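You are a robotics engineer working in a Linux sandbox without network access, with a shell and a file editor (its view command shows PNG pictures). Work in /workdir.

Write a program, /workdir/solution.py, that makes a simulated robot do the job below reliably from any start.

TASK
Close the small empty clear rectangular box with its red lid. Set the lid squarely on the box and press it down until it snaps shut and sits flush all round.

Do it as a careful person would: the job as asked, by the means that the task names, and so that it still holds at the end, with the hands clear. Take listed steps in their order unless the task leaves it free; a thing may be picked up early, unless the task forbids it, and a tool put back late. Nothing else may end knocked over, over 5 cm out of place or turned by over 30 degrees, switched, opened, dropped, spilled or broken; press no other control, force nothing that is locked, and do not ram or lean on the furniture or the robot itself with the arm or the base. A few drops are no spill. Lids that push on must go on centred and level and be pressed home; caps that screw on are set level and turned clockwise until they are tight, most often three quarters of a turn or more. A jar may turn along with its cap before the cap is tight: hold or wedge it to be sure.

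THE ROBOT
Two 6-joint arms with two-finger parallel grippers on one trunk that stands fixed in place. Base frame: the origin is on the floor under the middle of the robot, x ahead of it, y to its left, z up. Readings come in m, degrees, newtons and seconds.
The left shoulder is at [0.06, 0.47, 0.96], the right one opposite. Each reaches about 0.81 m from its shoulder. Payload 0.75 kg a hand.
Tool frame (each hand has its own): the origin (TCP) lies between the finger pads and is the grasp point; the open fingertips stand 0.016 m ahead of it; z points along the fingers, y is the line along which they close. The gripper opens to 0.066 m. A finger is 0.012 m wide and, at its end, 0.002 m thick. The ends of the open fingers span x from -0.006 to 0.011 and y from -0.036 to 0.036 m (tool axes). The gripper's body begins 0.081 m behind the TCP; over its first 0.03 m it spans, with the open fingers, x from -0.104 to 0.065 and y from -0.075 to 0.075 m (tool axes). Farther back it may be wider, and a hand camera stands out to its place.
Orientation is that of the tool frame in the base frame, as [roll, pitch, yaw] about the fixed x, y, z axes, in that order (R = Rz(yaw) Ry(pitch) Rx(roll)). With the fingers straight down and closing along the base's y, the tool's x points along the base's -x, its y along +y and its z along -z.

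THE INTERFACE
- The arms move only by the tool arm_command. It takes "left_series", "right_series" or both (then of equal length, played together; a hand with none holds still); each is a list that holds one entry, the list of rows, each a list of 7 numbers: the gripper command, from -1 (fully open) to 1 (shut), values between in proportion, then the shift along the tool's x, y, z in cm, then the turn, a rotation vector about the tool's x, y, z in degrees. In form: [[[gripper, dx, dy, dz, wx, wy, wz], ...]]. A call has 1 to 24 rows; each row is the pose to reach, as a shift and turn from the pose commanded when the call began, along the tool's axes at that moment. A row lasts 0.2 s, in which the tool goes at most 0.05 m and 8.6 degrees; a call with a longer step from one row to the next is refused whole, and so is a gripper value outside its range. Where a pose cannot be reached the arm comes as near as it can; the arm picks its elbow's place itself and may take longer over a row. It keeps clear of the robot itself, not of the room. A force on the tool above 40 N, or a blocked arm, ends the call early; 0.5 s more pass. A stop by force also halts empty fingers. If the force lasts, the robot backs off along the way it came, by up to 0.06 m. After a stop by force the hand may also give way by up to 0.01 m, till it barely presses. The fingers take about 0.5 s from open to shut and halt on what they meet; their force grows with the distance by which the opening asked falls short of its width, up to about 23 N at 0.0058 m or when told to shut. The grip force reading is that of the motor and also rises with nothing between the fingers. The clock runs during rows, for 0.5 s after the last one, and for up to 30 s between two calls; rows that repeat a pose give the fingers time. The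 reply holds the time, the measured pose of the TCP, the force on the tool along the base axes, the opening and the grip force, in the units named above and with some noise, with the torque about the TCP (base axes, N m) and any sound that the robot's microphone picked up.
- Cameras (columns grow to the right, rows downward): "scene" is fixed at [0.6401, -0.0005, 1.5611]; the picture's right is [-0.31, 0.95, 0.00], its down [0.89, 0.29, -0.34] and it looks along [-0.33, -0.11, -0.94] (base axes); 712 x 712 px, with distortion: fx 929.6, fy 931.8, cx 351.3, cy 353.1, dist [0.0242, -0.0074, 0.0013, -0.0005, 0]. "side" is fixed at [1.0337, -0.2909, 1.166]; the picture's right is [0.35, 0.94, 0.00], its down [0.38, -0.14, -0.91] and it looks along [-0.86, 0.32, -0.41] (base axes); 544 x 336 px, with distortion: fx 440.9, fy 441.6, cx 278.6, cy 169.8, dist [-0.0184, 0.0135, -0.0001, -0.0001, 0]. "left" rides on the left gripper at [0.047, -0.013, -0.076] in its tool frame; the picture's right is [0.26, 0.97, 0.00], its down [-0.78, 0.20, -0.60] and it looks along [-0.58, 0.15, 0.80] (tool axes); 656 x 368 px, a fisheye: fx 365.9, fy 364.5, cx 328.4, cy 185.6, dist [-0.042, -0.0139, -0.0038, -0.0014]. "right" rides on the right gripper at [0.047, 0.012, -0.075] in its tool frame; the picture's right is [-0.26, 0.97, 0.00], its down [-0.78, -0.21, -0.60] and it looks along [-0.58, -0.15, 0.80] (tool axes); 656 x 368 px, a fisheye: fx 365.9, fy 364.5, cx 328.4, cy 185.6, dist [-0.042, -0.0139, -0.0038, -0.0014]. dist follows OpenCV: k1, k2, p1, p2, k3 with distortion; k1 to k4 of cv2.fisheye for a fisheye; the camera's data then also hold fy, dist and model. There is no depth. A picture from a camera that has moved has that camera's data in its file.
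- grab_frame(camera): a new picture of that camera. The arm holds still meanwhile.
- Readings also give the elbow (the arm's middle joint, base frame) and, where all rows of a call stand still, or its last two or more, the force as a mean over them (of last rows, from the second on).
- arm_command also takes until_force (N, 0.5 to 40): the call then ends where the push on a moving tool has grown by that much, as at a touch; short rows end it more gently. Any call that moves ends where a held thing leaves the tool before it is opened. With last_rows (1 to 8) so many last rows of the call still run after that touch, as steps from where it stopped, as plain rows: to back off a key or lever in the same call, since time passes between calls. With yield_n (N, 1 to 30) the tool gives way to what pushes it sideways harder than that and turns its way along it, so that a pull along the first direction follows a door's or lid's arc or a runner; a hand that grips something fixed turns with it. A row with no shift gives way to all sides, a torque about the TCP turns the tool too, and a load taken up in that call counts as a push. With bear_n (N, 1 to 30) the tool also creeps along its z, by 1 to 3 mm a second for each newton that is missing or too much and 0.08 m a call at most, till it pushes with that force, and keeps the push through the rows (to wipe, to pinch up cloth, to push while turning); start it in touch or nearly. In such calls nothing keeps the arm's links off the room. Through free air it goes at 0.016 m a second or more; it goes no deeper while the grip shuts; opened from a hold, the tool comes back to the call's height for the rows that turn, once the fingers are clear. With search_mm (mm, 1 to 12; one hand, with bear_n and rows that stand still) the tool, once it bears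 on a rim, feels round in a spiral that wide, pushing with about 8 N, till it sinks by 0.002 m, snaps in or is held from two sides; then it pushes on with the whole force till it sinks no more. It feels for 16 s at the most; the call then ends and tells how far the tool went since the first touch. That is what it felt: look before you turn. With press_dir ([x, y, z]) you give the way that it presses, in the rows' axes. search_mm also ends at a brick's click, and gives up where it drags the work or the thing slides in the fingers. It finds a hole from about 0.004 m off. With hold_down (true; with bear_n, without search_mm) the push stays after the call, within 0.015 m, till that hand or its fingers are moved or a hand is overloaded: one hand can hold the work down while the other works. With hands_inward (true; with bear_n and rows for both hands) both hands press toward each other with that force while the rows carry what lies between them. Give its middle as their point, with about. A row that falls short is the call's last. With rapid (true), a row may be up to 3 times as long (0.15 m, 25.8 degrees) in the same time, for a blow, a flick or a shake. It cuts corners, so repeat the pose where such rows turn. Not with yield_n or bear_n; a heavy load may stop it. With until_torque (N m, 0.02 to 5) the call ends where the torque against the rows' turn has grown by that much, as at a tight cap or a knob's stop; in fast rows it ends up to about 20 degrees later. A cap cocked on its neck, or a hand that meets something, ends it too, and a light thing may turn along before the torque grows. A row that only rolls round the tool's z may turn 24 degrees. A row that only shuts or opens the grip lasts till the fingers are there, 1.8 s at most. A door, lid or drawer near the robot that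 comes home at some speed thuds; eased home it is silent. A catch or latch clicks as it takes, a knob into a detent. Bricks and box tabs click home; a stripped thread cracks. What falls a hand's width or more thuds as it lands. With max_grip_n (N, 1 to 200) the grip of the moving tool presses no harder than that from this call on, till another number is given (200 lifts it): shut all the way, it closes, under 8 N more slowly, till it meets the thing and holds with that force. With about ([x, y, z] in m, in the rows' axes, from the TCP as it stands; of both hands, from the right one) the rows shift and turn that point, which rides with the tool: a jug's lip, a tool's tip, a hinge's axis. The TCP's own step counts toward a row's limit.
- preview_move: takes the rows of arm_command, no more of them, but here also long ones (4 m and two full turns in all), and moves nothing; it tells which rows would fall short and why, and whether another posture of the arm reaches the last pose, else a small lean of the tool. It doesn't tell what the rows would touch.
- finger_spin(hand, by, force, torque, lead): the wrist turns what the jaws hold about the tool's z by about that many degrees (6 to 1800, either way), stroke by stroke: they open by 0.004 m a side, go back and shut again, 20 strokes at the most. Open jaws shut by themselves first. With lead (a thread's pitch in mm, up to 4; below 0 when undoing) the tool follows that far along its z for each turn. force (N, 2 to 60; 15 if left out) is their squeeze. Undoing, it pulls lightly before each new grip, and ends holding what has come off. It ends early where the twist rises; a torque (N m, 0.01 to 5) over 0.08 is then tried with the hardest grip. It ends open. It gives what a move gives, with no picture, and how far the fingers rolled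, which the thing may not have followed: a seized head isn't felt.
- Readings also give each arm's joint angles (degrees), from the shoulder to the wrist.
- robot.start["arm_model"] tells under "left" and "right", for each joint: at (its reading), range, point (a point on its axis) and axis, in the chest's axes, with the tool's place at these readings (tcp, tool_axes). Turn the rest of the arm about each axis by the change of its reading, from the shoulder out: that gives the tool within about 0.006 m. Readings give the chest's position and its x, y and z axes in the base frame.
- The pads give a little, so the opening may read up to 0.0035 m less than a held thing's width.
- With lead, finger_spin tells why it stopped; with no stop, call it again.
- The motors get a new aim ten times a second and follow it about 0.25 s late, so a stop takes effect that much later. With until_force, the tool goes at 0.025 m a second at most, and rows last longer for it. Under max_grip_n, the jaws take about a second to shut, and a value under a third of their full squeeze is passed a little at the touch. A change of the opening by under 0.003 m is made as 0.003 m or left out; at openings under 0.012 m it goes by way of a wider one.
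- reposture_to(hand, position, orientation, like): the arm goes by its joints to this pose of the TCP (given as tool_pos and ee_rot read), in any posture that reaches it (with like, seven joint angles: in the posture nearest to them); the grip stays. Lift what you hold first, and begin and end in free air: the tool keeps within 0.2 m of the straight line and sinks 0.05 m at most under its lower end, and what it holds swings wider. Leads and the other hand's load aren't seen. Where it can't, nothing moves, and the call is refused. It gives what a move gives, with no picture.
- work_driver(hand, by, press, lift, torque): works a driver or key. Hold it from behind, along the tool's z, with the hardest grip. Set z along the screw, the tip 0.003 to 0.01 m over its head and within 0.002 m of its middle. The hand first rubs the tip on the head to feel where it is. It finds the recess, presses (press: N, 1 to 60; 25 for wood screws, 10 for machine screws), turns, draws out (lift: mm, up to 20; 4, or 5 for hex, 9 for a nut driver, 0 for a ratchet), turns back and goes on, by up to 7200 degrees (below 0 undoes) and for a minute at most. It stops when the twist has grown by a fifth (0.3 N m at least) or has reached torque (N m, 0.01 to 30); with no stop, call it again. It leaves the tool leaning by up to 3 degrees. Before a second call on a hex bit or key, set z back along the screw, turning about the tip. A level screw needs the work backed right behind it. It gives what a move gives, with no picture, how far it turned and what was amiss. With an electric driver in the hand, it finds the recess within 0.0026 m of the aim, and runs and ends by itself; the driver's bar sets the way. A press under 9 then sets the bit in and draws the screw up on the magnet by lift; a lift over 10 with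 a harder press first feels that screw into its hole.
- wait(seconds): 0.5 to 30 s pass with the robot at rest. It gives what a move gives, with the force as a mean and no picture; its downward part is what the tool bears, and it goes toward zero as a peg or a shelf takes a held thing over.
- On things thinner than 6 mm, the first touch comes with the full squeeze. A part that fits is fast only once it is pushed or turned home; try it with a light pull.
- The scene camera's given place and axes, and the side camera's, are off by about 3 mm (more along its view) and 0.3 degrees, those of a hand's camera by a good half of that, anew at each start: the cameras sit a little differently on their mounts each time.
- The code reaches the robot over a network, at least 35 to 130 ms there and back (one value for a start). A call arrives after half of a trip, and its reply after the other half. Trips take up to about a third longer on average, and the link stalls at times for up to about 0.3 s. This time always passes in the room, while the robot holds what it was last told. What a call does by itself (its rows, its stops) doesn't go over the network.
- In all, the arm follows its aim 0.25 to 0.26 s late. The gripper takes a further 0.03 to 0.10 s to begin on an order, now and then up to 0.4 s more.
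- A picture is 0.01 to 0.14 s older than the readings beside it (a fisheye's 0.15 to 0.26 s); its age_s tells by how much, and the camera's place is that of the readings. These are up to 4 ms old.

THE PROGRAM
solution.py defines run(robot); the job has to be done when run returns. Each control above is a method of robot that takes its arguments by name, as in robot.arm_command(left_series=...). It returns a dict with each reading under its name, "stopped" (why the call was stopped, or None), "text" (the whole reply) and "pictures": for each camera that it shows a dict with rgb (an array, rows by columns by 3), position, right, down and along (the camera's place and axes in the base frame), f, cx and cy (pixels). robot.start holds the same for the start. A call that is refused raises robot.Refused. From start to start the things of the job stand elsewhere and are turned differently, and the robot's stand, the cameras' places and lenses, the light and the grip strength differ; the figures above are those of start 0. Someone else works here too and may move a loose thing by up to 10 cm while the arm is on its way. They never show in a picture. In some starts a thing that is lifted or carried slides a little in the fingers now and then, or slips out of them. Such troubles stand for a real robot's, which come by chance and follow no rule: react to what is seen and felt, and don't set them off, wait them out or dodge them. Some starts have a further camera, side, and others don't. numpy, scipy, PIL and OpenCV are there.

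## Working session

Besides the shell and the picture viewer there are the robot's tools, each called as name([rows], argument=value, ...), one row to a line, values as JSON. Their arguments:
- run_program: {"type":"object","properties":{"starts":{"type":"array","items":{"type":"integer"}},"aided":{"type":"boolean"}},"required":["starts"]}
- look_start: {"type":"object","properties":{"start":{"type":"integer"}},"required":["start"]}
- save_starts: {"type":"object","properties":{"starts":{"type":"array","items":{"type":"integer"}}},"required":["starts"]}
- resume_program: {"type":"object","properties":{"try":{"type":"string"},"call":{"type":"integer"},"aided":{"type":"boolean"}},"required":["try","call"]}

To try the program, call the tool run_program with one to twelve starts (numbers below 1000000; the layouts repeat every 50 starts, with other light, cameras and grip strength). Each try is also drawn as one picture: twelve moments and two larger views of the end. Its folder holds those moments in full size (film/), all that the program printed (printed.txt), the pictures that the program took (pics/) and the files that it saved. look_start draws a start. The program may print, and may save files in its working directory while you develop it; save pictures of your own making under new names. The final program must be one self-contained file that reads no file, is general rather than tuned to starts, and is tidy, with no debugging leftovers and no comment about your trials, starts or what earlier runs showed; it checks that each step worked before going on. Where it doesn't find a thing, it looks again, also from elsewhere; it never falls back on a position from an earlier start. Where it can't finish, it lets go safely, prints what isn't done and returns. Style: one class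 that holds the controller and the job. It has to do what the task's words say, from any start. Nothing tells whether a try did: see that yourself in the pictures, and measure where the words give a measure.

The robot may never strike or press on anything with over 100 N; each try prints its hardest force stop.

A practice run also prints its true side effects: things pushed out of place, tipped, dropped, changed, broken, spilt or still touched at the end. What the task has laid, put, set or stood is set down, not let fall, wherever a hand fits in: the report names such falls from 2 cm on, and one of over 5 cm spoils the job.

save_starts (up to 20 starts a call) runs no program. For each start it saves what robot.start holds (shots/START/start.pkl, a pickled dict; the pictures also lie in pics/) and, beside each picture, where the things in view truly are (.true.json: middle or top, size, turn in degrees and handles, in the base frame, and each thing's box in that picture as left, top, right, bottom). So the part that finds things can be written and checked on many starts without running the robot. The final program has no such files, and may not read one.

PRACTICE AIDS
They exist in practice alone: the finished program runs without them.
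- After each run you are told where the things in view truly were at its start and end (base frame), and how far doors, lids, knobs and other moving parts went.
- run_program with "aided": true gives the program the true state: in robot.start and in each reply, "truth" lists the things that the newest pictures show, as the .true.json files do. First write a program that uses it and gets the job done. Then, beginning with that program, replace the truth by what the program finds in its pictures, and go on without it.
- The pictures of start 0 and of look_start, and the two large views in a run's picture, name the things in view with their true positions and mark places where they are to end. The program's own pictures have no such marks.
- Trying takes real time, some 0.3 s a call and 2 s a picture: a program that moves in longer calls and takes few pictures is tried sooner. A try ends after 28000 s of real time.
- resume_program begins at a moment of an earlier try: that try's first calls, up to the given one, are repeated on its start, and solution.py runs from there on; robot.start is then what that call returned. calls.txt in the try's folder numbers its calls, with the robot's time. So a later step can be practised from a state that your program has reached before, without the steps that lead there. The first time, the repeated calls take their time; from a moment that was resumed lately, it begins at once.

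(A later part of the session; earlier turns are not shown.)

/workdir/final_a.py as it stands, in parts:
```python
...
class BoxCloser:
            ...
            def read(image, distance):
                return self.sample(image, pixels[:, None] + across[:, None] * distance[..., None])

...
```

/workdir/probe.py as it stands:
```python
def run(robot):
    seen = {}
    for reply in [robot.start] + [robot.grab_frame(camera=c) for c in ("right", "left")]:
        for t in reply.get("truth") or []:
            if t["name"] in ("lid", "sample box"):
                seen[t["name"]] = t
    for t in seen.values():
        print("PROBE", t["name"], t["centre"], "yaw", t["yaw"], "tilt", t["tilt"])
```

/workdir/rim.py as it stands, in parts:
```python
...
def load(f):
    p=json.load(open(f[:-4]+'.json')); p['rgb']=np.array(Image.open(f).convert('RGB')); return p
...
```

View /workdir/sides.png

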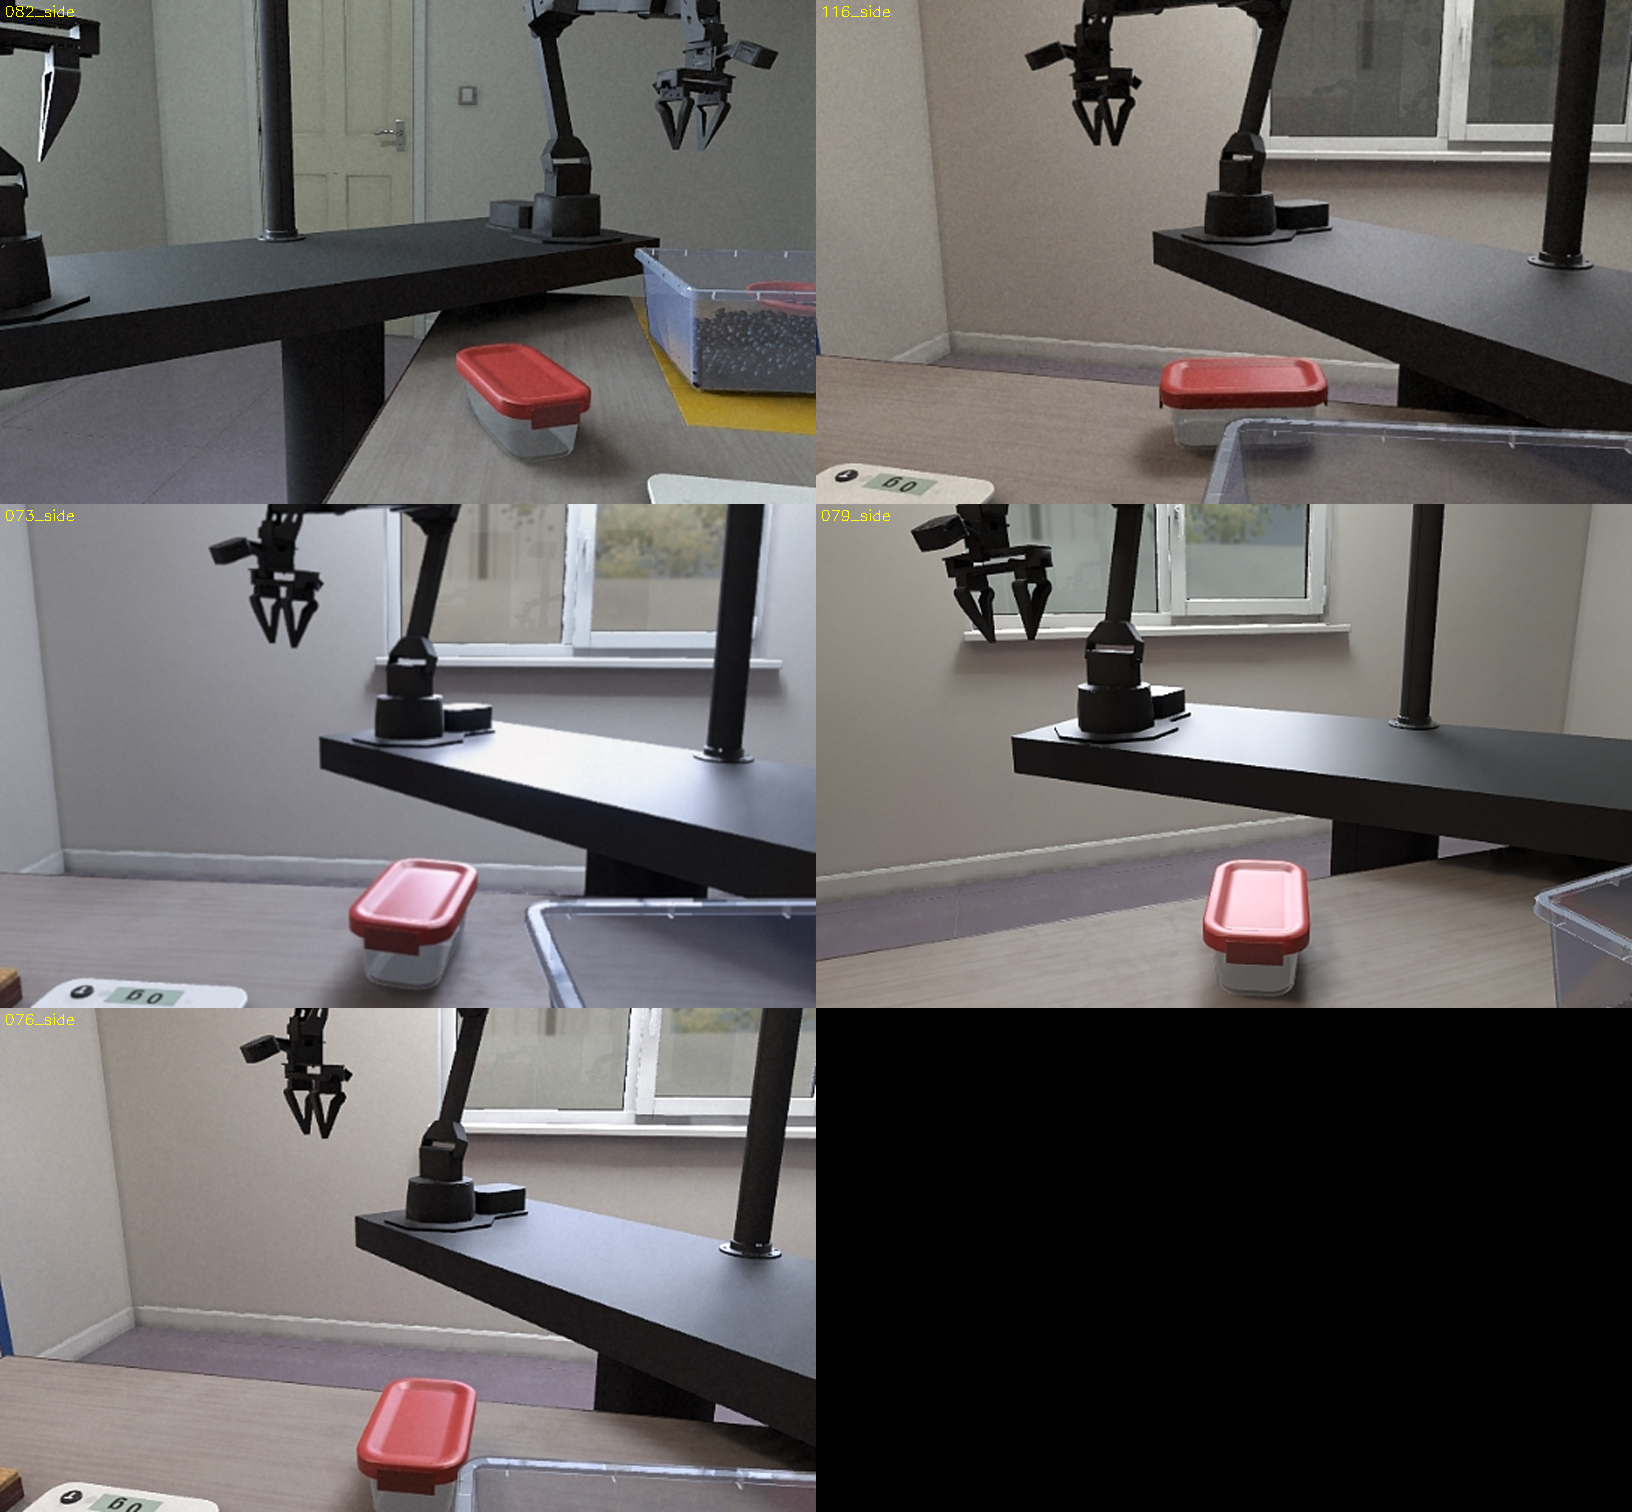

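run_program(starts=[40,41,42,43,44,45,46,47,48,49])

```text
start 40: the program ran to its end; ended at 151 s after 90 calls; force stops 0; side effects: none; picture: runs/049_start40/film.png
truly, at the start (base frame, m): sample box middle [0.537, 0.15, 0.75], turned -160.0 degrees; storage box middle [0.494, 0.486, 0.788], turned -129.0 degrees; lid middle [0.53, -0.106, 0.738], turned -135.0 degrees; kitchen scale tare button middle [0.728, -0.008, 0.739], slid to -0.0 (shut 0.0, open 0.002)
truly, at the end (base frame, m): sample box middle [0.55, 0.153, 0.75], turned -159.0 degrees; storage box middle [0.494, 0.486, 0.788], turned -129.0 degrees; lid middle [0.55, 0.153, 0.779], turned 21.0 degrees
truly, parts that move: kitchen scale tare button slides from 0 (shut) to 2 (open) mm: -0 at the start, -0 to -0 on the way, -0 at the end
The box is shut.

start 41: the program ran to its end; ended at 194 s after 114 calls; force stops 0; side effects: none; picture: runs/049_start41/film.png
truly, at the start (base frame, m): sample box middle [0.588, 0.098, 0.75], turned -134.0 degrees; cord lock middle [0.36, 0.75, 0.73], turned -125.0 degrees; plastic dish middle [0.399, 0.724, 0.739], turned -135.0 degrees; cord lock middle [0.383, 0.755, 0.73], turned 15.0 degrees; burred cord lock middle [0.373, 0.673, 0.73], turned -50.0 degrees; cord lock without plunger middle [0.399, 0.741, 0.73], turned -95.0 degrees; cord lock middle [0.397, 0.781, 0.73], turned 65.0 degrees; burred cord lock middle [0.423, 0.72, 0.73], turned -87.0 degrees; cord lock middle [0.422, 0.756, 0.73], turned -165.0 degrees; burred cord lock middle [0.444, 0.76, 0.73], turned -105.0 degrees; cord lock middle [0.45, 0.697, 0.73], turned -53.0 degrees; cord lock middle [0.453, 0.745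, 0.73], turned -145.0 degrees; cord lock middle [0.456, 0.712, 0.73], turned -173.0 degrees; cord lock middle [0.456, 0.728, 0.73], turned 5.0 degrees; lid middle [0.53, -0.177, 0.738], turned -135.0 degrees; table label middle [0.594, 0.852, 0.72], turned -106.0 degrees
truly, at the end (base frame, m): sample box middle [0.54, 0.063, 0.75], turned -128.0 degrees; storage box middle [0.494, 0.416, 0.788], turned -129.0 degrees; burred cord lock middle [0.373, 0.673, 0.73], turned -50.0 degrees; cord lock middle [0.45, 0.697, 0.73], turned -53.0 degrees; plastic dish middle [0.399, 0.724, 0.739], turned -135.0 degrees; burred cord lock middle [0.423, 0.72, 0.73], turned -87.0 degrees; cord lock middle [0.456, 0.712, 0.73], turned -173.0 degrees; cord lock without plunger middle [0.399, 0.741, 0.73], turned -95.0 degrees; cord lock middle [0.36, 0.75, 0.73], turned -125.0 degrees; cord lock middle [0.456, 0.728, 0.73], turned 5.0 degrees; cord lock middle [0.383, 0.755, 0.73], turned 15.0 degrees; cord lock middle [0.453, 0.745, 0.73], turned -145.0 degrees; cord lock middle [0.422, 0.756, 0.73], turned -165.0 degrees; burred cord lock middle [0.444, 0.76, 0.73], turned -105.0 degrees
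truly, parts that move: kitchen scale tare button slides from 0 (shut) to 2 (open) mm: -0 at the start, -0 to -0 on the way, -0 at the end
Trouble: the right arm was stopped: stopped in row 10 (right hand): the held thing left the tool; the commanded pose is now the measured one
The box is shut.

start 42: the program ran to its end; ended at 108 s after 64 calls; force stops 0; side effects: none; picture: runs/049_start42/film.png
truly, at the start (base frame, m): sample box middle [0.432, 0.043, 0.75], turned 54.0 degrees; lid middle [0.601, -0.177, 0.738], turned -135.0 degrees; storage box middle [0.564, 0.416, 0.788], turned -129.0 degrees
truly, at the end (base frame, m): sample box middle [0.443, 0.047, 0.75], turned 54.0 degrees; storage box middle [0.564, 0.416, 0.788], turned -129.0 degrees; plastic dish middle [0.47, 0.724, 0.739], turned -135.0 degrees
truly, parts that move: kitchen scale tare button slides from 0 (shut) to 2 (open) mm: -0 at the start, -0 to -0 on the way, -0 at the end
The box is shut.

start 43: the program ran to its end; ended at 166 s after 105 calls; force stops 0; side effects: none; picture: runs/049_start43/film.png
truly, at the start (base frame, m): sample box middle [0.605, 0.139, 0.75], turned 7.0 degrees; black cord lock plunger middle [0.356, 0.744, 0.73], slid to -0.0 (shut 0.0, open 0.003); cord lock middle [0.36, 0.75, 0.73], turned -125.0 degrees; cord lock middle [0.383, 0.755, 0.73], turned 15.0 degrees; plastic dish middle [0.399, 0.724, 0.739], turned -135.0 degrees; burred cord lock middle [0.372, 0.673, 0.73], turned -50.0 degrees; cord lock without plunger middle [0.398, 0.741, 0.73], turned -95.0 degrees; cord lock middle [0.397, 0.781, 0.73], turned 65.0 degrees; burred cord lock middle [0.423, 0.72, 0.73],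 turned -87.0 degrees; cord lock middle [0.422, 0.756, 0.73], turned -165.0 degrees; burred cord lock middle [0.444, 0.76, 0.73], turned -105.0 degrees; cord lock middle [0.449, 0.697, 0.73], turned -53.0 degrees; cord lock middle [0.453, 0.745, 0.73], turned -145.0 degrees; cord lock middle [0.456, 0.728, 0.73], turned 5.0 degrees; cord lock middle [0.456, 0.712, 0.73], turned -173.0 degrees; lid middle [0.53, -0.177, 0.738], turned -135.0 degrees
truly, at the end (base frame, m): sample box middle [0.617, 0.137, 0.75], turned 6.0 degrees; storage box middle [0.493, 0.416, 0.788], turned -129.0 degrees; plastic dish middle [0.399, 0.724, 0.739], turned -135.0 degrees; cord lock middle [0.36, 0.75, 0.73], turned -125.0 degrees; cord lock middle [0.422, 0.756, 0.73], turned -165.0 degrees
truly, parts that move: black cord lock plunger slides from 0 (shut) to 3 (open) mm: -0 at the start, -0 to -0 on the way, -0 at the end; kitchen scale tare button slides from 0 (shut) to 2 (open) mm: -0 at the start, -0 to -0 on the way, -0 at the end
The box is shut.

start 44: the program ran to its end; ended at 105 s after 65 calls; force stops 0; side effects: none; picture: runs/049_start44/film.png
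truly, at the start (base frame, m): sample box middle [0.513, 0.106, 0.75], turned -114.0 degrees; lid middle [0.53, -0.106, 0.738], turned -135.0 degrees; storage box middle [0.494, 0.486, 0.788], turned -129.0 degrees
truly, at the end (base frame, m): sample box middle [0.514, 0.114, 0.75], turned -113.0 degrees; storage box middle [0.494, 0.486, 0.788], turned -129.0 degrees
truly, parts that move: kitchen scale tare button slides from 0 (shut) to 2 (open) mm: -0 at the start, -0 to -0 on the way, -0 at the end
The box is shut.

start 45: the program ran to its end; ended at 106 s after 63 calls; force stops 0; side effects: none; picture: runs/049_start45/film.png
truly, at the start (base frame, m): sample box middle [0.376, 0.011, 0.75], turned 159.0 degrees; lid middle [0.53, -0.177, 0.738], turned -135.0 degrees; storage box middle [0.493, 0.416, 0.788], turned -129.0 degrees
truly, at the end (base frame, m): sample box middle [0.388, 0.015, 0.75], turned 158.0 degrees; storage box middle [0.493, 0.416, 0.788], turned -129.0 degrees; cord lock middle [0.449, 0.697, 0.73], turned -53.0 degrees; plastic dish middle [0.399, 0.724, 0.739], turned -135.0 degrees; burred cord lock middle [0.423, 0.72, 0.73], turned -87.0 degrees; cord lock middle [0.456, 0.712, 0.73], turned -173.0 degrees; cord lock without plunger middle [0.398, 0.741, 0.73], turned -95.0 degrees; cord lock middle [0.36, 0.75, 0.73], turned -125.0 degrees; cord lock middle [0.383, 0.755, 0.73], turned 15.0 degrees; cord lock middle [0.453, 0.745, 0.73], turned -145.0 degrees; cord lock middle [0.422, 0.756, 0.73], turned -165.0 degrees; burred cord lock middle [0.444, 0.76, 0.73], turned -105.0 degrees; cord lock middle [0.397, 0.781, 0.73], turned 65.0 degrees
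truly, parts that move: kitchen scale tare button slides from 0 (shut) to 2 (open) mm: -0 at the start, -0 to -0 on the way, -0 at the end
The box is shut.

start 46: the program ran to its end; ended at 88 s after 53 calls; force stops 0; side effects: none; picture: runs/049_start46/film.png
truly, at the start (base frame, m): sample box middle [0.442, 0.037, 0.75], turned -128.0 degrees; lid middle [0.53, -0.106, 0.738], turned -135.0 degrees
truly, at the end (base frame, m): sample box middle [0.451, 0.045, 0.75], turned -128.0 degrees; storage box middle [0.494, 0.486, 0.788], turned -129.0 degrees
truly, parts that move: kitchen scale tare button slides from 0 (shut) to 2 (open) mm: -0 at the start, -0 to -0 on the way, -0 at the end
The box is shut.

start 47: the program ran to its end; ended at 102 s after 63 calls; force stops 0; side effects: none; picture: runs/049_start47/film.png
truly, at the start (base frame, m): sample box middle [0.489, 0.043, 0.75], turned 11.0 degrees; lid middle [0.566, -0.141, 0.738], turned -135.0 degrees; storage box middle [0.529, 0.451, 0.788], turned -129.0 degrees; kitchen scale tare button middle [0.763, -0.043, 0.739], slid to -0.0 (shut 0.0, open 0.002)
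truly, at the end (base frame, m): sample box middle [0.502, 0.041, 0.75], turned 13.0 degrees; storage box middle [0.529, 0.451, 0.788], turned -129.0 degrees
truly, parts that move: kitchen scale tare button slides from 0 (shut) to 2 (open) mm: -0 at the start, -0 to -0 on the way, -0 at the end; black cord lock plunger slides from 0 (shut) to 3 (open) mm: -0 at the start, -0 to -0 on the way, -0 at the end
The box is shut.

start 48: the program ran to its end; ended at 98 s after 60 calls; force stops 0; side effects: none; picture: runs/049_start48/film.png
truly, at the start (base frame, m): sample box middle [0.455, -0.016, 0.75], turned 50.0 degrees; storage box middle [0.493, 0.416, 0.788], turned -129.0 degrees; lid middle [0.53, -0.177, 0.738], turned -135.0 degrees; kitchen scale middle [0.75, 0.021, 0.729], turned -45.0 degrees; kitchen scale tare button middle [0.728, -0.078, 0.739], slid to -0.0 (shut 0.0, open 0.002)
truly, at the end (base frame, m): sample box middle [0.458, -0.005, 0.75], turned 50.0 degrees; storage box middle [0.493, 0.416, 0.788], turned -129.0 degrees; cord lock middle [0.449, 0.697, 0.73], turned -53.0 degrees; plastic dish middle [0.399, 0.724, 0.739], turned -135.0 degrees; burred cord lock plunger middle [0.423, 0.713, 0.73], slid to -0.0 (shut 0.0, open 0.003); burred cord lock middle [0.423, 0.72, 0.73], turned -87.0 degrees; cord lock middle [0.456, 0.712, 0.73], turned -173.0 degrees; black cord lock plunger middle [0.356, 0.744, 0.73], slid to -0.0 (shut 0.0, open 0.003); cord lock without plunger middle [0.398, 0.741, 0.73], turned -95.0 degrees; cord lock middle [0.36, 0.75, 0.73], turned -125.0 degrees; cord lock middle [0.456, 0.728, 0.73], turned 5.0 degrees; cord lock middle [0.383, 0.755, 0.73], turned 15.0 degrees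; black cord lock plunger middle [0.447, 0.74, 0.73], slid to -0.0 (shut 0.0, open 0.003); cord lock middle [0.453, 0.745, 0.73], turned -145.0 degrees; cord lock middle [0.422, 0.756, 0.73], turned -165.0 degrees; burred cord lock plunger middle [0.442, 0.753, 0.73], slid to -0.0 (shut 0.0, open 0.003)
truly, parts that move: kitchen scale tare button slides from 0 (shut) to 2 (open) mm: -0 at the start, -0 to -0 on the way, -0 at the end; burred cord lock plunger slides from 0 (shut) to 3 (open) mm: -0 at the start, -0 to -0 on the way, -0 at the end; black cord lock plunger slides from 0 (shut) to 3 (open) mm: -0 at the start, -0 to -0 on the way, -0 at the end
The box is shut.

start 49: the program ran to its end; ended at 106 s after 62 calls; force stops 0; side effects: none; picture: runs/049_start49/film.png
truly, at the start (base frame, m): sample box middle [0.272, 0.072, 0.75], turned -47.0 degrees; storage box middle [0.423, 0.416, 0.788], turned -129.0 degrees; lid middle [0.46, -0.177, 0.738], turned -135.0 degrees; kitchen scale middle [0.679, 0.021, 0.729], turned -45.0 degrees; kitchen scale tare button middle [0.657, -0.078, 0.739], slid to -0.0 (shut 0.0, open 0.002)
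truly, at the end (base frame, m): sample box middle [0.265, 0.078, 0.75], turned -46.0 degrees; storage box middle [0.423, 0.416, 0.788], turned -129.0 degrees; burred cord lock middle [0.302, 0.673, 0.73], turned -50.0 degrees; cord lock middle [0.379, 0.697, 0.73], turned -53.0 degrees; burred cord lock plunger middle [0.352, 0.713, 0.73], slid to -0.0 (shut 0.0, open 0.003); cord lock middle [0.385, 0.712, 0.73], turned -173.0 degrees; plastic dish middle [0.328, 0.724, 0.739], turned -135.0 degrees; burred cord lock middle [0.352, 0.72, 0.73], turned -87.0 degrees; cord lock middle [0.385, 0.728, 0.73], turned 5.0 degrees; cord lock without plunger middle [0.328, 0.741, 0.73], turned -95.0 degrees; black cord lock plunger middle [0.376, 0.74, 0.73], slid to -0.0 (shut 0.0, open 0.003); black cord lock plunger middle [0.285, 0.744, 0.73], slid to -0.0 (shut 0.0, open 0.003); cord lock middle [0.382, 0.745, 0.73], turned -145.0 degrees; cord lock middle [0.289, 0.75, 0.73], turned -125.0 degrees; black cord lock plunger middle [0.344, 0.754, 0.73], slid to -0.0 (shut 0.0, open 0.003); cord lock middle [0.312, 0.755, 0.73], turned 15.0 degrees
truly, parts that move: kitchen scale tare button slides from 0 (shut) to 2 (open) mm: -0 at the start, -0 to -0 on the way, -0 at the end; burred cord lock plunger slides from 0 (shut) to 3 (open) mm: -0 at the start, -0 to -0 on the way, -0 at the end; black cord lock plunger slides from 0 (shut) to 3 (open) mm: -0 at the start, -0 to -0 on the way, -0 at the end
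The box is shut.
```

View /workdir/runs/049_start41/film.png

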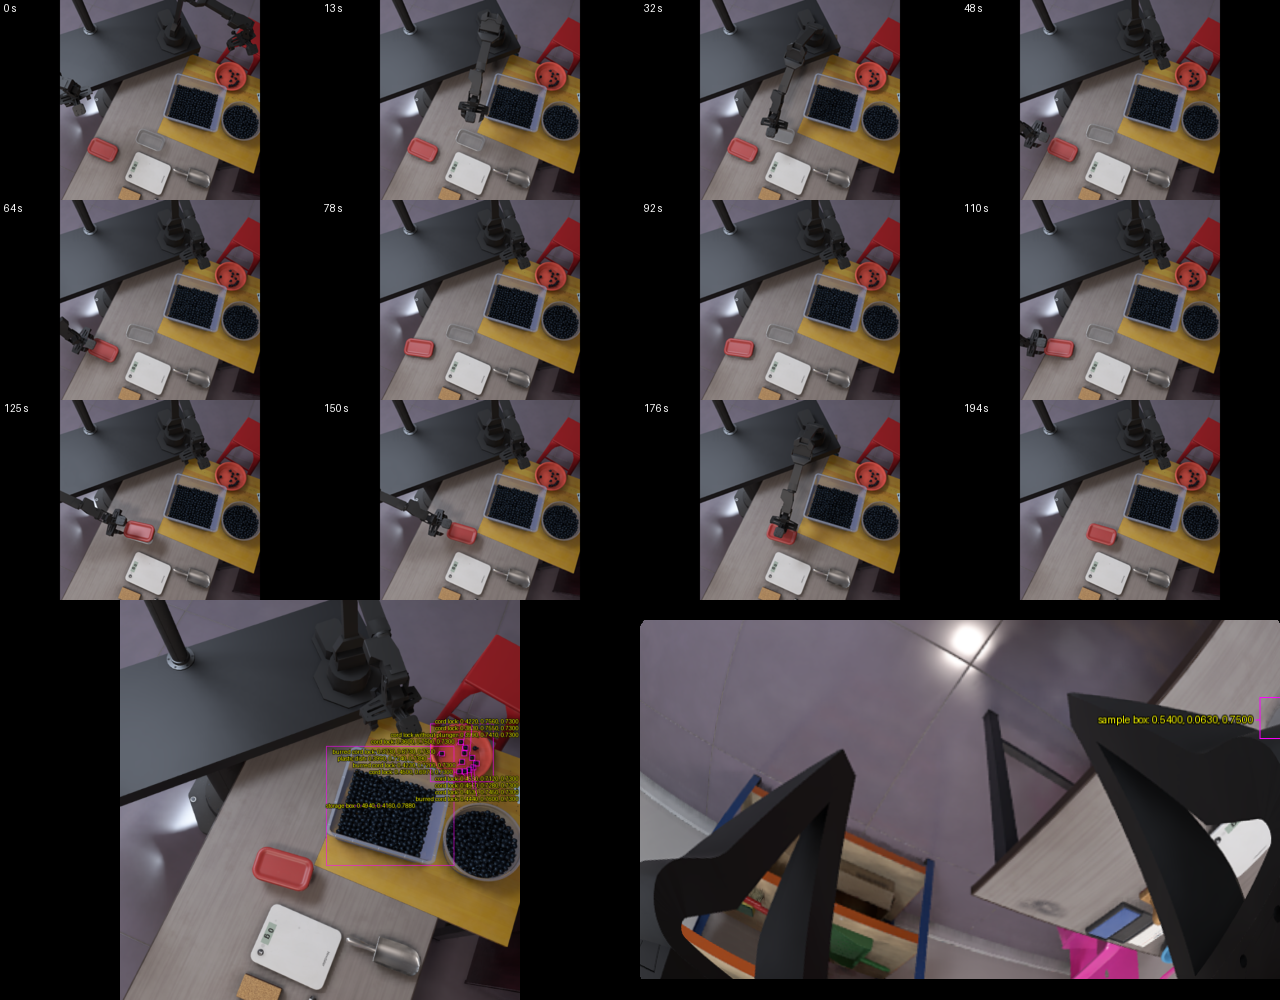

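```bash
cd /workdir && cp probe.py solution.py; ls runs/049_start41/pics | grep png | tr '\n' ' '; echo; grep grab runs/049_start41/calls.txt | tr '\n' ';'
```

```text
000_left.png 000_right.png 000_scene.png 000_side.png 004_scene.png 008_left.png 025_scene.png 029_right.png 031_right.png 037_right.png 045_right.png 047_right.png 055_scene.png 057_right.png 061_right.png 068_right.png 070_right.png 076_right.png 082_right.png 084_right.png 087_right.png 089_right.png 091_right.png 093_scene.png 097_right.png 101_right.png 114_scene.png 117_left.png 139_scene.png 
3 6.4 s grab_frame;6 14.7 s grab_frame;19 41.9 s grab_frame;22 48.0 s grab_frame;24 50.1 s grab_frame;29 56.3 s grab_frame;35 64.3 s grab_frame;37 66.4 s grab_frame;43 78.1 s grab_frame;45 82.4 s grab_frame;48 87.1 s grab_frame;53 98.5 s grab_frame;55 100.9 s grab_frame;60 107.0 s grab_frame;65 113.8 s grab_frame;67 115.8 s grab_frame;69 118.5 s grab_frame;71 121.6 s grab_frame;73 124.8 s grab_frame;74 124.9 s grab_frame;78 129.4 s grab_frame;81 132.6 s grab_frame;92 156.8 s grab_frame;95 163.2 s grab_frame;114 194.0 s grab_frame;
```

resume_program(try="049_start41", call=111, aided=true)

```text
start 41: the program ran to its end; ended at 189 s after 2 calls; force stops 0; side effects: none; picture: runs/050_start41/film.png
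truly, at the start (base frame, m): sample box middle [0.588, 0.098, 0.75], turned -134.0 degrees; cord lock middle [0.36, 0.75, 0.73], turned -125.0 degrees; plastic dish middle [0.399, 0.724, 0.739], turned -135.0 degrees; cord lock middle [0.383, 0.755, 0.73], turned 15.0 degrees; burred cord lock middle [0.373, 0.673, 0.73], turned -50.0 degrees; cord lock without plunger middle [0.399, 0.741, 0.73], turned -95.0 degrees; cord lock middle [0.397, 0.781, 0.73], turned 65.0 degrees; burred cord lock middle [0.423, 0.72, 0.73], turned -87.0 degrees; cord lock middle [0.422, 0.756, 0.73], turned -165.0 degrees; burred cord lock middle [0.444, 0.76, 0.73], turned -105.0 degrees; cord lock middle [0.45, 0.697, 0.73], turned -53.0 degrees; cord lock middle [0.453, 0.745, 0.73], turned -145.0 degrees; cord lock middle [0.456, 0.712, 0.73], turned -173.0 degrees; cord lock middle [0.456, 0.728, 0.73], turned 5.0 degrees; lid middle [0.53, -0.177, 0.738], turned -135.0 degrees; table label middle [0.594, 0.852, 0.72], turned -106.0 degrees
truly, at the end (base frame, m): sample box middle [0.54, 0.063, 0.75], turned -128.0 degrees; lid middle [0.54, 0.063, 0.779], turned -128.0 degrees; kitchen scale middle [0.75, 0.021, 0.729], turned -45.0 degrees; kitchen scale tare button middle [0.728, -0.078, 0.739], slid to -0.0 (shut 0.0, open 0.002); storage box middle [0.494, 0.416, 0.788], turned -129.0 degrees; sanding block middle [0.824, -0.117, 0.735], turned -133.0 degrees; metal scoop middle [0.856, 0.24, 0.741], turned -131.0 degrees; marker pen middle [0.93, -0.039, 0.729], turned -55.0 degrees; rubber stamp middle [0.863, -0.191, 0.759], turned -135.0 degrees
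truly, parts that move: kitchen scale tare button slides from 0 (shut) to 2 (open) mm: -0 at the start, -0 to -0 on the way, -0 at the end
PROBE sample box [0.54, 0.063, 0.75] yaw -128.0 tilt 0
PROBE lid [0.54, 0.063, 0.779] yaw -128.0 tilt 0
```

resume_program(try="049_start42", call=61, aided=true)

```text
start 42: the program ran to its end; ended at 102 s after 2 calls; force stops 0; side effects: none; picture: runs/051_start42/film.png
truly, at the start (base frame, m): sample box middle [0.432, 0.043, 0.75], turned 54.0 degrees; lid middle [0.601, -0.177, 0.738], turned -135.0 degrees; storage box middle [0.564, 0.416, 0.788], turned -129.0 degrees
truly, at the end (base frame, m): sample box middle [0.443, 0.047, 0.75], turned 54.0 degrees; lid middle [0.443, 0.047, 0.779], turned -126.0 degrees; kitchen scale tare button middle [0.798, -0.078, 0.739], slid to -0.0 (shut 0.0, open 0.002); storage box middle [0.564, 0.416, 0.788], turned -129.0 degrees; kitchen scale middle [0.82, 0.021, 0.729], turned -45.0 degrees
truly, parts that move: kitchen scale tare button slides from 0 (shut) to 2 (open) mm: -0 at the start, -0 to -0 on the way, -0 at the end
PROBE sample box [0.443, 0.047, 0.75] yaw 54.0 tilt 0
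PROBE lid [0.443, 0.047, 0.779] yaw -126.0 tilt 0
```

resume_program(try="049_start43", call=102, aided=true)

```text
start 43: the program ran to its end; ended at 161 s after 2 calls; force stops 0; side effects: none; picture: runs/052_start43/film.png
truly, at the start (base frame, m): sample box middle [0.605, 0.139, 0.75], turned 7.0 degrees; black cord lock plunger middle [0.356, 0.744, 0.73], slid to -0.0 (shut 0.0, open 0.003); cord lock middle [0.36, 0.75, 0.73], turned -125.0 degrees; cord lock middle [0.383, 0.755, 0.73], turned 15.0 degrees; plastic dish middle [0.399, 0.724, 0.739], turned -135.0 degrees; burred cord lock middle [0.372, 0.673, 0.73], turned -50.0 degrees; cord lock without plunger middle [0.398, 0.741, 0.73], turned -95.0 degrees; cord lock middle [0.397, 0.781, 0.73], turned 65.0 degrees; burred cord lock middle [0.423, 0.72, 0.73], turned -87.0 degrees; cord lock middle [0.422, 0.756, 0.73], turned -165.0 degrees; burred cord lock middle [0.444, 0.76, 0.73], turned -105.0 degrees; cord lock middle [0.449, 0.697, 0.73], turned -53.0 degrees; cord lock middle [0.453, 0.745, 0.73], turned -145.0 degrees; cord lock middle [0.456, 0.728, 0.73], turned 5.0 degrees; cord lock middle [0.456, 0.712, 0.73], turned -173.0 degrees; lid middle [0.53, -0.177, 0.738], turned -135.0 degrees
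truly, at the end (base frame, m): sample box middle [0.617, 0.137, 0.75], turned 6.0 degrees; lid middle [0.617, 0.137, 0.779], turned 6.0 degrees; kitchen scale middle [0.75, 0.021, 0.729], turned -45.0 degrees; kitchen scale tare button middle [0.728, -0.078, 0.739], slid to -0.0 (shut 0.0, open 0.002); metal scoop middle [0.856, 0.241, 0.741], turned -131.0 degrees; storage box middle [0.493, 0.416, 0.788], turned -129.0 degrees; sanding block middle [0.824, -0.117, 0.735], turned -133.0 degrees; marker pen middle [0.93, -0.039, 0.729], turned -55.0 degrees; rubber stamp middle [0.863, -0.191, 0.759], turned -135.0 degrees
truly, parts that move: black cord lock plunger slides from 0 (shut) to 3 (open) mm: -0 at the start, -0 to -0 on the way, -0 at the end; kitchen scale tare button slides from 0 (shut) to 2 (open) mm: -0 at the start, -0 to -0 on the way, -0 at the end
PROBE sample box [0.617, 0.137, 0.75] yaw 6.0 tilt 0
PROBE lid [0.617, 0.137, 0.779] yaw 6.0 tilt 0
```

resume_program(try="049_start44", call=62, aided=true)

```text
start 44: the program ran to its end; ended at 100 s after 2 calls; force stops 0; side effects: none; picture: runs/053_start44/film.png
truly, at the start (base frame, m): sample box middle [0.513, 0.106, 0.75], turned -114.0 degrees; lid middle [0.53, -0.106, 0.738], turned -135.0 degrees; storage box middle [0.494, 0.486, 0.788], turned -129.0 degrees
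truly, at the end (base frame, m): sample box middle [0.514, 0.114, 0.75], turned -113.0 degrees; lid middle [0.514, 0.114, 0.779], turned -113.0 degrees; kitchen scale middle [0.75, 0.092, 0.729], turned -45.0 degrees; kitchen scale tare button middle [0.728, -0.008, 0.739], slid to -0.0 (shut 0.0, open 0.002); storage box middle [0.494, 0.486, 0.788], turned -129.0 degrees; metal scoop middle [0.856, 0.311, 0.741], turned -131.0 degrees
truly, parts that move: kitchen scale tare button slides from 0 (shut) to 2 (open) mm: -0 at the start, -0 to -0 on the way, -0 at the end
PROBE sample box [0.514, 0.114, 0.75] yaw -113.0 tilt 0
PROBE lid [0.514, 0.114, 0.779] yaw -113.0 tilt 0
```

resume_program(try="049_start45", call=60, aided=true)

```text
start 45: the program ran to its end; ended at 100 s after 2 calls; force stops 0; side effects: none; picture: runs/054_start45/film.png
truly, at the start (base frame, m): sample box middle [0.376, 0.011, 0.75], turned 159.0 degrees; lid middle [0.53, -0.177, 0.738], turned -135.0 degrees; storage box middle [0.493, 0.416, 0.788], turned -129.0 degrees
truly, at the end (base frame, m): sample box middle [0.388, 0.015, 0.75], turned 158.0 degrees; lid middle [0.388, 0.015, 0.779], turned 158.0 degrees; storage box middle [0.493, 0.416, 0.788], turned -129.0 degrees; kitchen scale tare button middle [0.728, -0.078, 0.739], slid to -0.0 (shut 0.0, open 0.002); burred cord lock middle [0.372, 0.673, 0.73], turned -50.0 degrees; kitchen scale middle [0.75, 0.021, 0.729], turned -45.0 degrees; plastic dish middle [0.399, 0.724, 0.739], turned -135.0 degrees; burred cord lock middle [0.423, 0.72, 0.73], turned -87.0 degrees; cord lock without plunger middle [0.398, 0.741, 0.73], turned -95.0 degrees; cord lock middle [0.36, 0.75, 0.73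], turned -125.0 degrees; cord lock middle [0.383, 0.755, 0.73], turned 15.0 degrees; cord lock middle [0.422, 0.756, 0.73], turned -165.0 degrees; burred cord lock middle [0.444, 0.76, 0.73], turned -105.0 degrees; cord lock middle [0.397, 0.781, 0.73], turned 65.0 degrees
truly, parts that move: kitchen scale tare button slides from 0 (shut) to 2 (open) mm: -0 at the start, -0 to -0 on the way, -0 at the end
PROBE sample box [0.388, 0.015, 0.75] yaw 158.0 tilt 0
PROBE lid [0.388, 0.015, 0.779] yaw 158.0 tilt 0
```

resume_program(try="049_start46", call=50, aided=true)

```text
start 46: the program ran to its end; ended at 82 s after 2 calls; force stops 0; side effects: none; picture: runs/055_start46/film.png
truly, at the start (base frame, m): sample box middle [0.442, 0.037, 0.75], turned -128.0 degrees; lid middle [0.53, -0.106, 0.738], turned -135.0 degrees
truly, at the end (base frame, m): sample box middle [0.451, 0.045, 0.75], turned -128.0 degrees; lid middle [0.451, 0.045, 0.779], turned -128.0 degrees; kitchen scale tare button middle [0.728, -0.008, 0.739], slid to -0.0 (shut 0.0, open 0.002); kitchen scale middle [0.75, 0.092, 0.729], turned -45.0 degrees; sanding block middle [0.824, -0.046, 0.735], turned -133.0 degrees; storage box middle [0.494, 0.486, 0.788], turned -129.0 degrees; rubber stamp middle [0.863, -0.12, 0.759], turned -135.0 degrees
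truly, parts that move: kitchen scale tare button slides from 0 (shut) to 2 (open) mm: -0 at the start, -0 to -0 on the way, -0 at the end
PROBE sample box [0.451, 0.045, 0.75] yaw -128.0 tilt 0
PROBE lid [0.451, 0.045, 0.779] yaw -128.0 tilt 0
```

resume_program(try="049_start47", call=60, aided=true)

```text
start 47: the program ran to its end; ended at 96 s after 2 calls; force stops 0; side effects: none; picture: runs/056_start47/film.png
truly, at the start (base frame, m): sample box middle [0.489, 0.043, 0.75], turned 11.0 degrees; lid middle [0.566, -0.141, 0.738], turned -135.0 degrees; storage box middle [0.529, 0.451, 0.788], turned -129.0 degrees; kitchen scale tare button middle [0.763, -0.043, 0.739], slid to -0.0 (shut 0.0, open 0.002)
truly, at the end (base frame, m): sample box middle [0.502, 0.041, 0.75], turned 13.0 degrees; lid middle [0.502, 0.041, 0.779], turned -167.0 degrees; kitchen scale middle [0.785, 0.057, 0.729], turned -45.0 degrees; sanding block middle [0.859, -0.081, 0.735], turned -133.0 degrees; storage box middle [0.529, 0.451, 0.788], turned -129.0 degrees
truly, parts that move: kitchen scale tare button slides from 0 (shut) to 2 (open) mm: -0 at the start, -0 to -0 on the way, -0 at the end; black cord lock plunger slides from 0 (shut) to 3 (open) mm: -0 at the start, -0 to -0 on the way, -0 at the end
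PROBE sample box [0.502, 0.041, 0.75] yaw 13.0 tilt 0
PROBE lid [0.502, 0.041, 0.779] yaw -167.0 tilt 0
```

resume_program(try="049_start48", call=57, aided=true)

```text
start 48: the program ran to its end; ended at 91 s after 2 calls; force stops 0; side effects: none; picture: runs/057_start48/film.png
truly, at the start (base frame, m): sample box middle [0.455, -0.016, 0.75], turned 50.0 degrees; storage box middle [0.493, 0.416, 0.788], turned -129.0 degrees; lid middle [0.53, -0.177, 0.738], turned -135.0 degrees; kitchen scale middle [0.75, 0.021, 0.729], turned -45.0 degrees; kitchen scale tare button middle [0.728, -0.078, 0.739], slid to -0.0 (shut 0.0, open 0.002)
truly, at the end (base frame, m): sample box middle [0.458, -0.005, 0.75], turned 50.0 degrees; lid middle [0.458, -0.005, 0.779], turned -130.0 degrees; kitchen scale tare button middle [0.728, -0.078, 0.739], slid to -0.0 (shut 0.0, open 0.002); storage box middle [0.493, 0.416, 0.788], turned -129.0 degrees; kitchen scale middle [0.75, 0.021, 0.729], turned -45.0 degrees; burred cord lock middle [0.372, 0.673, 0.73], turned -50.0 degrees; sanding block middle [0.824, -0.117, 0.735], turned -133.0 degrees; cord lock middle [0.449, 0.697, 0.73], turned -53.0 degrees; plastic dish middle [0.399, 0.724, 0.739], turned -135.0 degrees; burred cord lock middle [0.423, 0.72, 0.73], turned -87.0 degrees; cord lock middle [0.456, 0.712, 0.73], turned -173.0 degrees; cord lock without plunger middle [0.398, 0.741, 0.73], turned -95.0 degrees; cord lock middle [0.36, 0.75, 0.73], turned -125.0 degrees; cord lock middle [0.456, 0.728, 0.73], turned 5.0 degrees; cord lock middle [0.383, 0.755, 0.73], turned 15.0 degrees; cord lock middle [0.453, 0.745, 0.73], turned -145.0 degrees
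truly, parts that move: kitchen scale tare button slides from 0 (shut) to 2 (open) mm: -0 at the start, -0 to -0 on the way, -0 at the end; burred cord lock plunger slides from 0 (shut) to 3 (open) mm: -0 at the start, -0 to -0 on the way, -0 at the end; black cord lock plunger slides from 0 (shut) to 3 (open) mm: -0 at the start, -0 to -0 on the way, -0 at the end
PROBE sample box [0.458, -0.005, 0.75] yaw 50.0 tilt 0
PROBE lid [0.458, -0.005, 0.779] yaw -130.0 tilt 0
```

resume_program(try="049_start49", call=59, aided=true)

```text
start 49: the program ran to its end; ended at 99 s after 2 calls; force stops 0; side effects: none; picture: runs/058_start49/film.png
truly, at the start (base frame, m): sample box middle [0.272, 0.072, 0.75], turned -47.0 degrees; storage box middle [0.423, 0.416, 0.788], turned -129.0 degrees; lid middle [0.46, -0.177, 0.738], turned -135.0 degrees; kitchen scale middle [0.679, 0.021, 0.729], turned -45.0 degrees; kitchen scale tare button middle [0.657, -0.078, 0.739], slid to -0.0 (shut 0.0, open 0.002)
truly, at the end (base frame, m): sample box middle [0.265, 0.078, 0.75], turned -46.0 degrees; lid middle [0.265, 0.078, 0.779], turned -46.0 degrees; storage box middle [0.423, 0.416, 0.788], turned -129.0 degrees; burred cord lock plunger middle [0.306, 0.667, 0.73], slid to -0.0 (shut 0.0, open 0.003); burred cord lock middle [0.302, 0.673, 0.73], turned -50.0 degrees; cord lock middle [0.379, 0.697, 0.73], turned -53.0 degrees; cord lock middle [0.385, 0.712, 0.73], turned -173.0 degrees; plastic dish middle [0.328, 0.724, 0.739], turned -135.0 degrees; burred cord lock middle [0.352, 0.72, 0.73], turned -87.0 degrees; cord lock middle [0.385, 0.728, 0.73], turned 5.0 degrees; cord lock without plunger middle [0.328, 0.741, 0.73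], turned -95.0 degrees; black cord lock plunger middle [0.285, 0.744, 0.73], slid to -0.0 (shut 0.0, open 0.003); cord lock middle [0.382, 0.745, 0.73], turned -145.0 degrees; cord lock middle [0.289, 0.75, 0.73], turned -125.0 degrees; cord lock middle [0.312, 0.755, 0.73], turned 15.0 degrees; cord lock middle [0.351, 0.756, 0.73], turned -165.0 degrees
truly, parts that move: kitchen scale tare button slides from 0 (shut) to 2 (open) mm: -0 at the start, -0 to -0 on the way, -0 at the end; burred cord lock plunger slides from 0 (shut) to 3 (open) mm: -0 at the start, -0 to -0 on the way, -0 at the end; black cord lock plunger slides from 0 (shut) to 3 (open) mm: -0 at the start, -0 to -0 on the way, -0 at the end
PROBE sample box [0.265, 0.078, 0.75] yaw -46.0 tilt 0
PROBE lid [0.265, 0.078, 0.779] yaw -46.0 tilt 0
```

```bash
cd /workdir && cp final_a.py solution.py && cmp solution.py runs/049_start41/solution.py && echo restored; grep -h PROBE runs/05*/printed.txt
```

```text
restored
PROBE sample box [0.54, 0.063, 0.75] yaw -128.0 tilt 0
PROBE lid [0.54, 0.063, 0.779] yaw -128.0 tilt 0
PROBE sample box [0.443, 0.047, 0.75] yaw 54.0 tilt 0
PROBE lid [0.443, 0.047, 0.779] yaw -126.0 tilt 0
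PROBE sample box [0.617, 0.137, 0.75] yaw 6.0 tilt 0
PROBE lid [0.617, 0.137, 0.779] yaw 6.0 tilt 0
PROBE sample box [0.514, 0.114, 0.75] yaw -113.0 tilt 0
PROBE lid [0.514, 0.114, 0.779] yaw -113.0 tilt 0
PROBE sample box [0.388, 0.015, 0.75] yaw 158.0 tilt 0
PROBE lid [0.388, 0.015, 0.779] yaw 158.0 tilt 0
PROBE sample box [0.451, 0.045, 0.75] yaw -128.0 tilt 0
PROBE lid [0.451, 0.045, 0.779] yaw -128.0 tilt 0
PROBE sample box [0.502, 0.041, 0.75] yaw 13.0 tilt 0
PROBE lid [0.502, 0.041, 0.779] yaw -167.0 tilt 0
PROBE sample box [0.458, -0.005, 0.75] yaw 50.0 tilt 0
PROBE lid [0.458, -0.005, 0.779] yaw -130.0 tilt 0
PROBE sample box [0.265, 0.078, 0.75] yaw -46.0 tilt 0
PROBE lid [0.265, 0.078, 0.779] yaw -46.0 tilt 0
```

```bash
cd /workdir && cmp solution.py final_a.py && cmp solution.py runs/049_start41/solution.py && echo intact; ls runs | tail -4; cat runs/049_start41/calls.txt | awk '{printf "%s:%s:%s ",$1,$2,substr($4,1,1)}'; echo; ls runs/049_start41/film
cat > t42.py <<'E'
import json, glob, pickle, sys
from dev import *
from PIL import Image
class R:
    Refused=Exception
    def __init__(s,d): s.start=d
b=BoxCloser(R(pickle.load(open('shots/17/start.pkl','rb'))))
print(open('runs/049_start41/pics/000_scene.json').read()[:600])
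E
python t42.py
```

```text
intact
055_start46
056_start47
057_start48
058_start49
1:3.2:a 2:6.4:a 3:6.4:g 4:13.1:a 5:14.6:a 6:14.7:g 7:17.5:a 8:19.4:a 9:21.6:a 10:23.0:a 11:24.3:a 12:25.7:a 13:27.0:a 14:31.6:a 15:33.8:a 16:36.1:a 17:38.3:a 18:41.8:a 19:41.9:g 20:45.6:a 21:48.0:a 22:48.0:g 23:50.1:a 24:50.1:g 25:51.9:a 26:53.5:a 27:54.9:a 28:56.2:a 29:56.3:g 30:57.9:a 31:59.2:a 32:61.0:a 33:62.5:a 34:64.3:a 35:64.3:g 36:66.3:a 37:66.4:g 38:69.2:a 39:71.2:a 40:73.2:a 41:74.9:a 42:78.1:a 43:78.1:g 44:82.3:a 45:82.4:g 46:85.1:a 47:87.0:a 48:87.1:g 49:89.5:a 50:92.5:a 51:96.1:a 52:98.5:a 53:98.5:g 54:100.9:a 55:100.9:g 56:102.5:a 57:104.3:a 58:105.6:a 59:107.0:a 60:107.0:g 61:108.6:a 62:110.4:a 63:112.0:a 64:113.7:a 65:113.8:g 66:115.8:a 67:115.8:g 68:118.5:a 69:118.5:g 70:121.6:a 71:121.6:g 72:124.7:a 73:124.8:g 74:124.9:g 75:126.6:a 76:128.0:a 77:129.3:a 78:129.4:g 79:131.2:a 80:132.5:a 81:132.6:g 82:134.8:a 83:136.8:a 84:138.5:a 85:141.1:a 86:144.1:a 87:146.4:a 88:148.2:a 89:150.2:a 90:152.3:a 91:156.7:a 92:156.8:g 93:161.3:a 94:163.1:a 95:163.2:g 96:165.9:a 97:167.5:a 98:168.8:a 99:170.2:a 100:171.6:a 101:173.1:a 102:174.5:a 103:175.9:a 104:177.2:a 105:178.6:a 106:180.0:a 107:181.6:a 108:183.2:a 109:184.7:a 110:186.3:a 111:188.5:a 112:190.4:a 113:194.0:a 114:194.0:g 
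00_0s.png
01_13s.png
02_32s.png
03_48s.png
04_64s.png
05_78s.png
06_92s.png
07_110s.png
08_125s.png
09_150s.png
10_176s.png
11_194s.png
{"position": [0.8026, 0.0609, 2.1488], "right": [0.3745, 0.9272, 0.0], "down": [0.8778, -0.3545, -0.3222], "along": [-0.2988, 0.1207, -0.9467], "f": 846.6, "cx": 351.3, "cy": 353.1, "fy": 848.7, "dist": [0.0242, -0.0074, 0.0013, -0.0005, 0], "model": "radial", "age_s": 0.044}
```

```bash
cd /workdir && cat > probe2.py <<'E'
def run(robot):
    for t in robot.start.get("truth") or []:
        if t["name"] in ("lid", "sample box"):
            print("PROBE", t["name"], t["centre"], "yaw", t["yaw"], "tilt", t["tilt"])
    for arm in ("left", "right"):
        print("PROBE", arm, robot.start[arm + "_tool_pos"], robot.start[arm + "_wrist_force"])
E
cp probe2.py solution.py
```

```text
(no output)
```

resume_program(try="049_start41", call=8, aided=true)

```text
start 41: the program ran to its end; ended at 19 s after 0 calls; force stops 0; side effects: none; picture: runs/059_start41/film.png
truly, at the start (base frame, m): sample box middle [0.588, 0.098, 0.75], turned -134.0 degrees; cord lock middle [0.36, 0.75, 0.73], turned -125.0 degrees; plastic dish middle [0.399, 0.724, 0.739], turned -135.0 degrees; cord lock middle [0.383, 0.755, 0.73], turned 15.0 degrees; burred cord lock middle [0.373, 0.673, 0.73], turned -50.0 degrees; cord lock without plunger middle [0.399, 0.741, 0.73], turned -95.0 degrees; cord lock middle [0.397, 0.781, 0.73], turned 65.0 degrees; burred cord lock middle [0.423, 0.72, 0.73], turned -87.0 degrees; cord lock middle [0.422, 0.756, 0.73], turned -165.0 degrees; burred cord lock middle [0.444, 0.76, 0.73], turned -105.0 degrees; cord lock middle [0.45, 0.697, 0.73], turned -53.0 degrees; cord lock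 middle [0.453, 0.745, 0.73], turned -145.0 degrees; cord lock middle [0.456, 0.712, 0.73], turned -173.0 degrees; cord lock middle [0.456, 0.728, 0.73], turned 5.0 degrees; lid middle [0.53, -0.177, 0.738], turned -135.0 degrees; table label middle [0.594, 0.852, 0.72], turned -106.0 degrees
truly, at the end (base frame, m): sample box middle [0.588, 0.098, 0.75], turned -134.0 degrees; kitchen scale middle [0.75, 0.021, 0.729], turned -45.0 degrees; kitchen scale tare button middle [0.728, -0.078, 0.739], slid to -0.0 (shut 0.0, open 0.002); lid middle [0.53, -0.177, 0.738], turned -135.0 degrees; metal scoop middle [0.856, 0.24, 0.741], turned -131.0 degrees; storage box middle [0.494, 0.416, 0.788], turned -129.0 degrees; sanding block middle [0.824, -0.117, 0.735], turned -133.0 degrees; marker pen middle [0.93, -0.039, 0.729], turned -55.0 degrees
truly, parts that move: kitchen scale tare button slides from 0 (shut) to 2 (open) mm: -0 at the start, -0 to -0 on the way, -0 at the end
PROBE sample box [0.588, 0.098, 0.75] yaw -134.0 tilt 0
PROBE lid [0.53, -0.177, 0.738] yaw -135.0 tilt 0
PROBE left [0.5798, 0.103, 0.8068] [-13.4, 7.8, 1.7]
PROBE right [0.3279, -0.4523, 1.0207] [6.9, 1.6, -0.1]
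```

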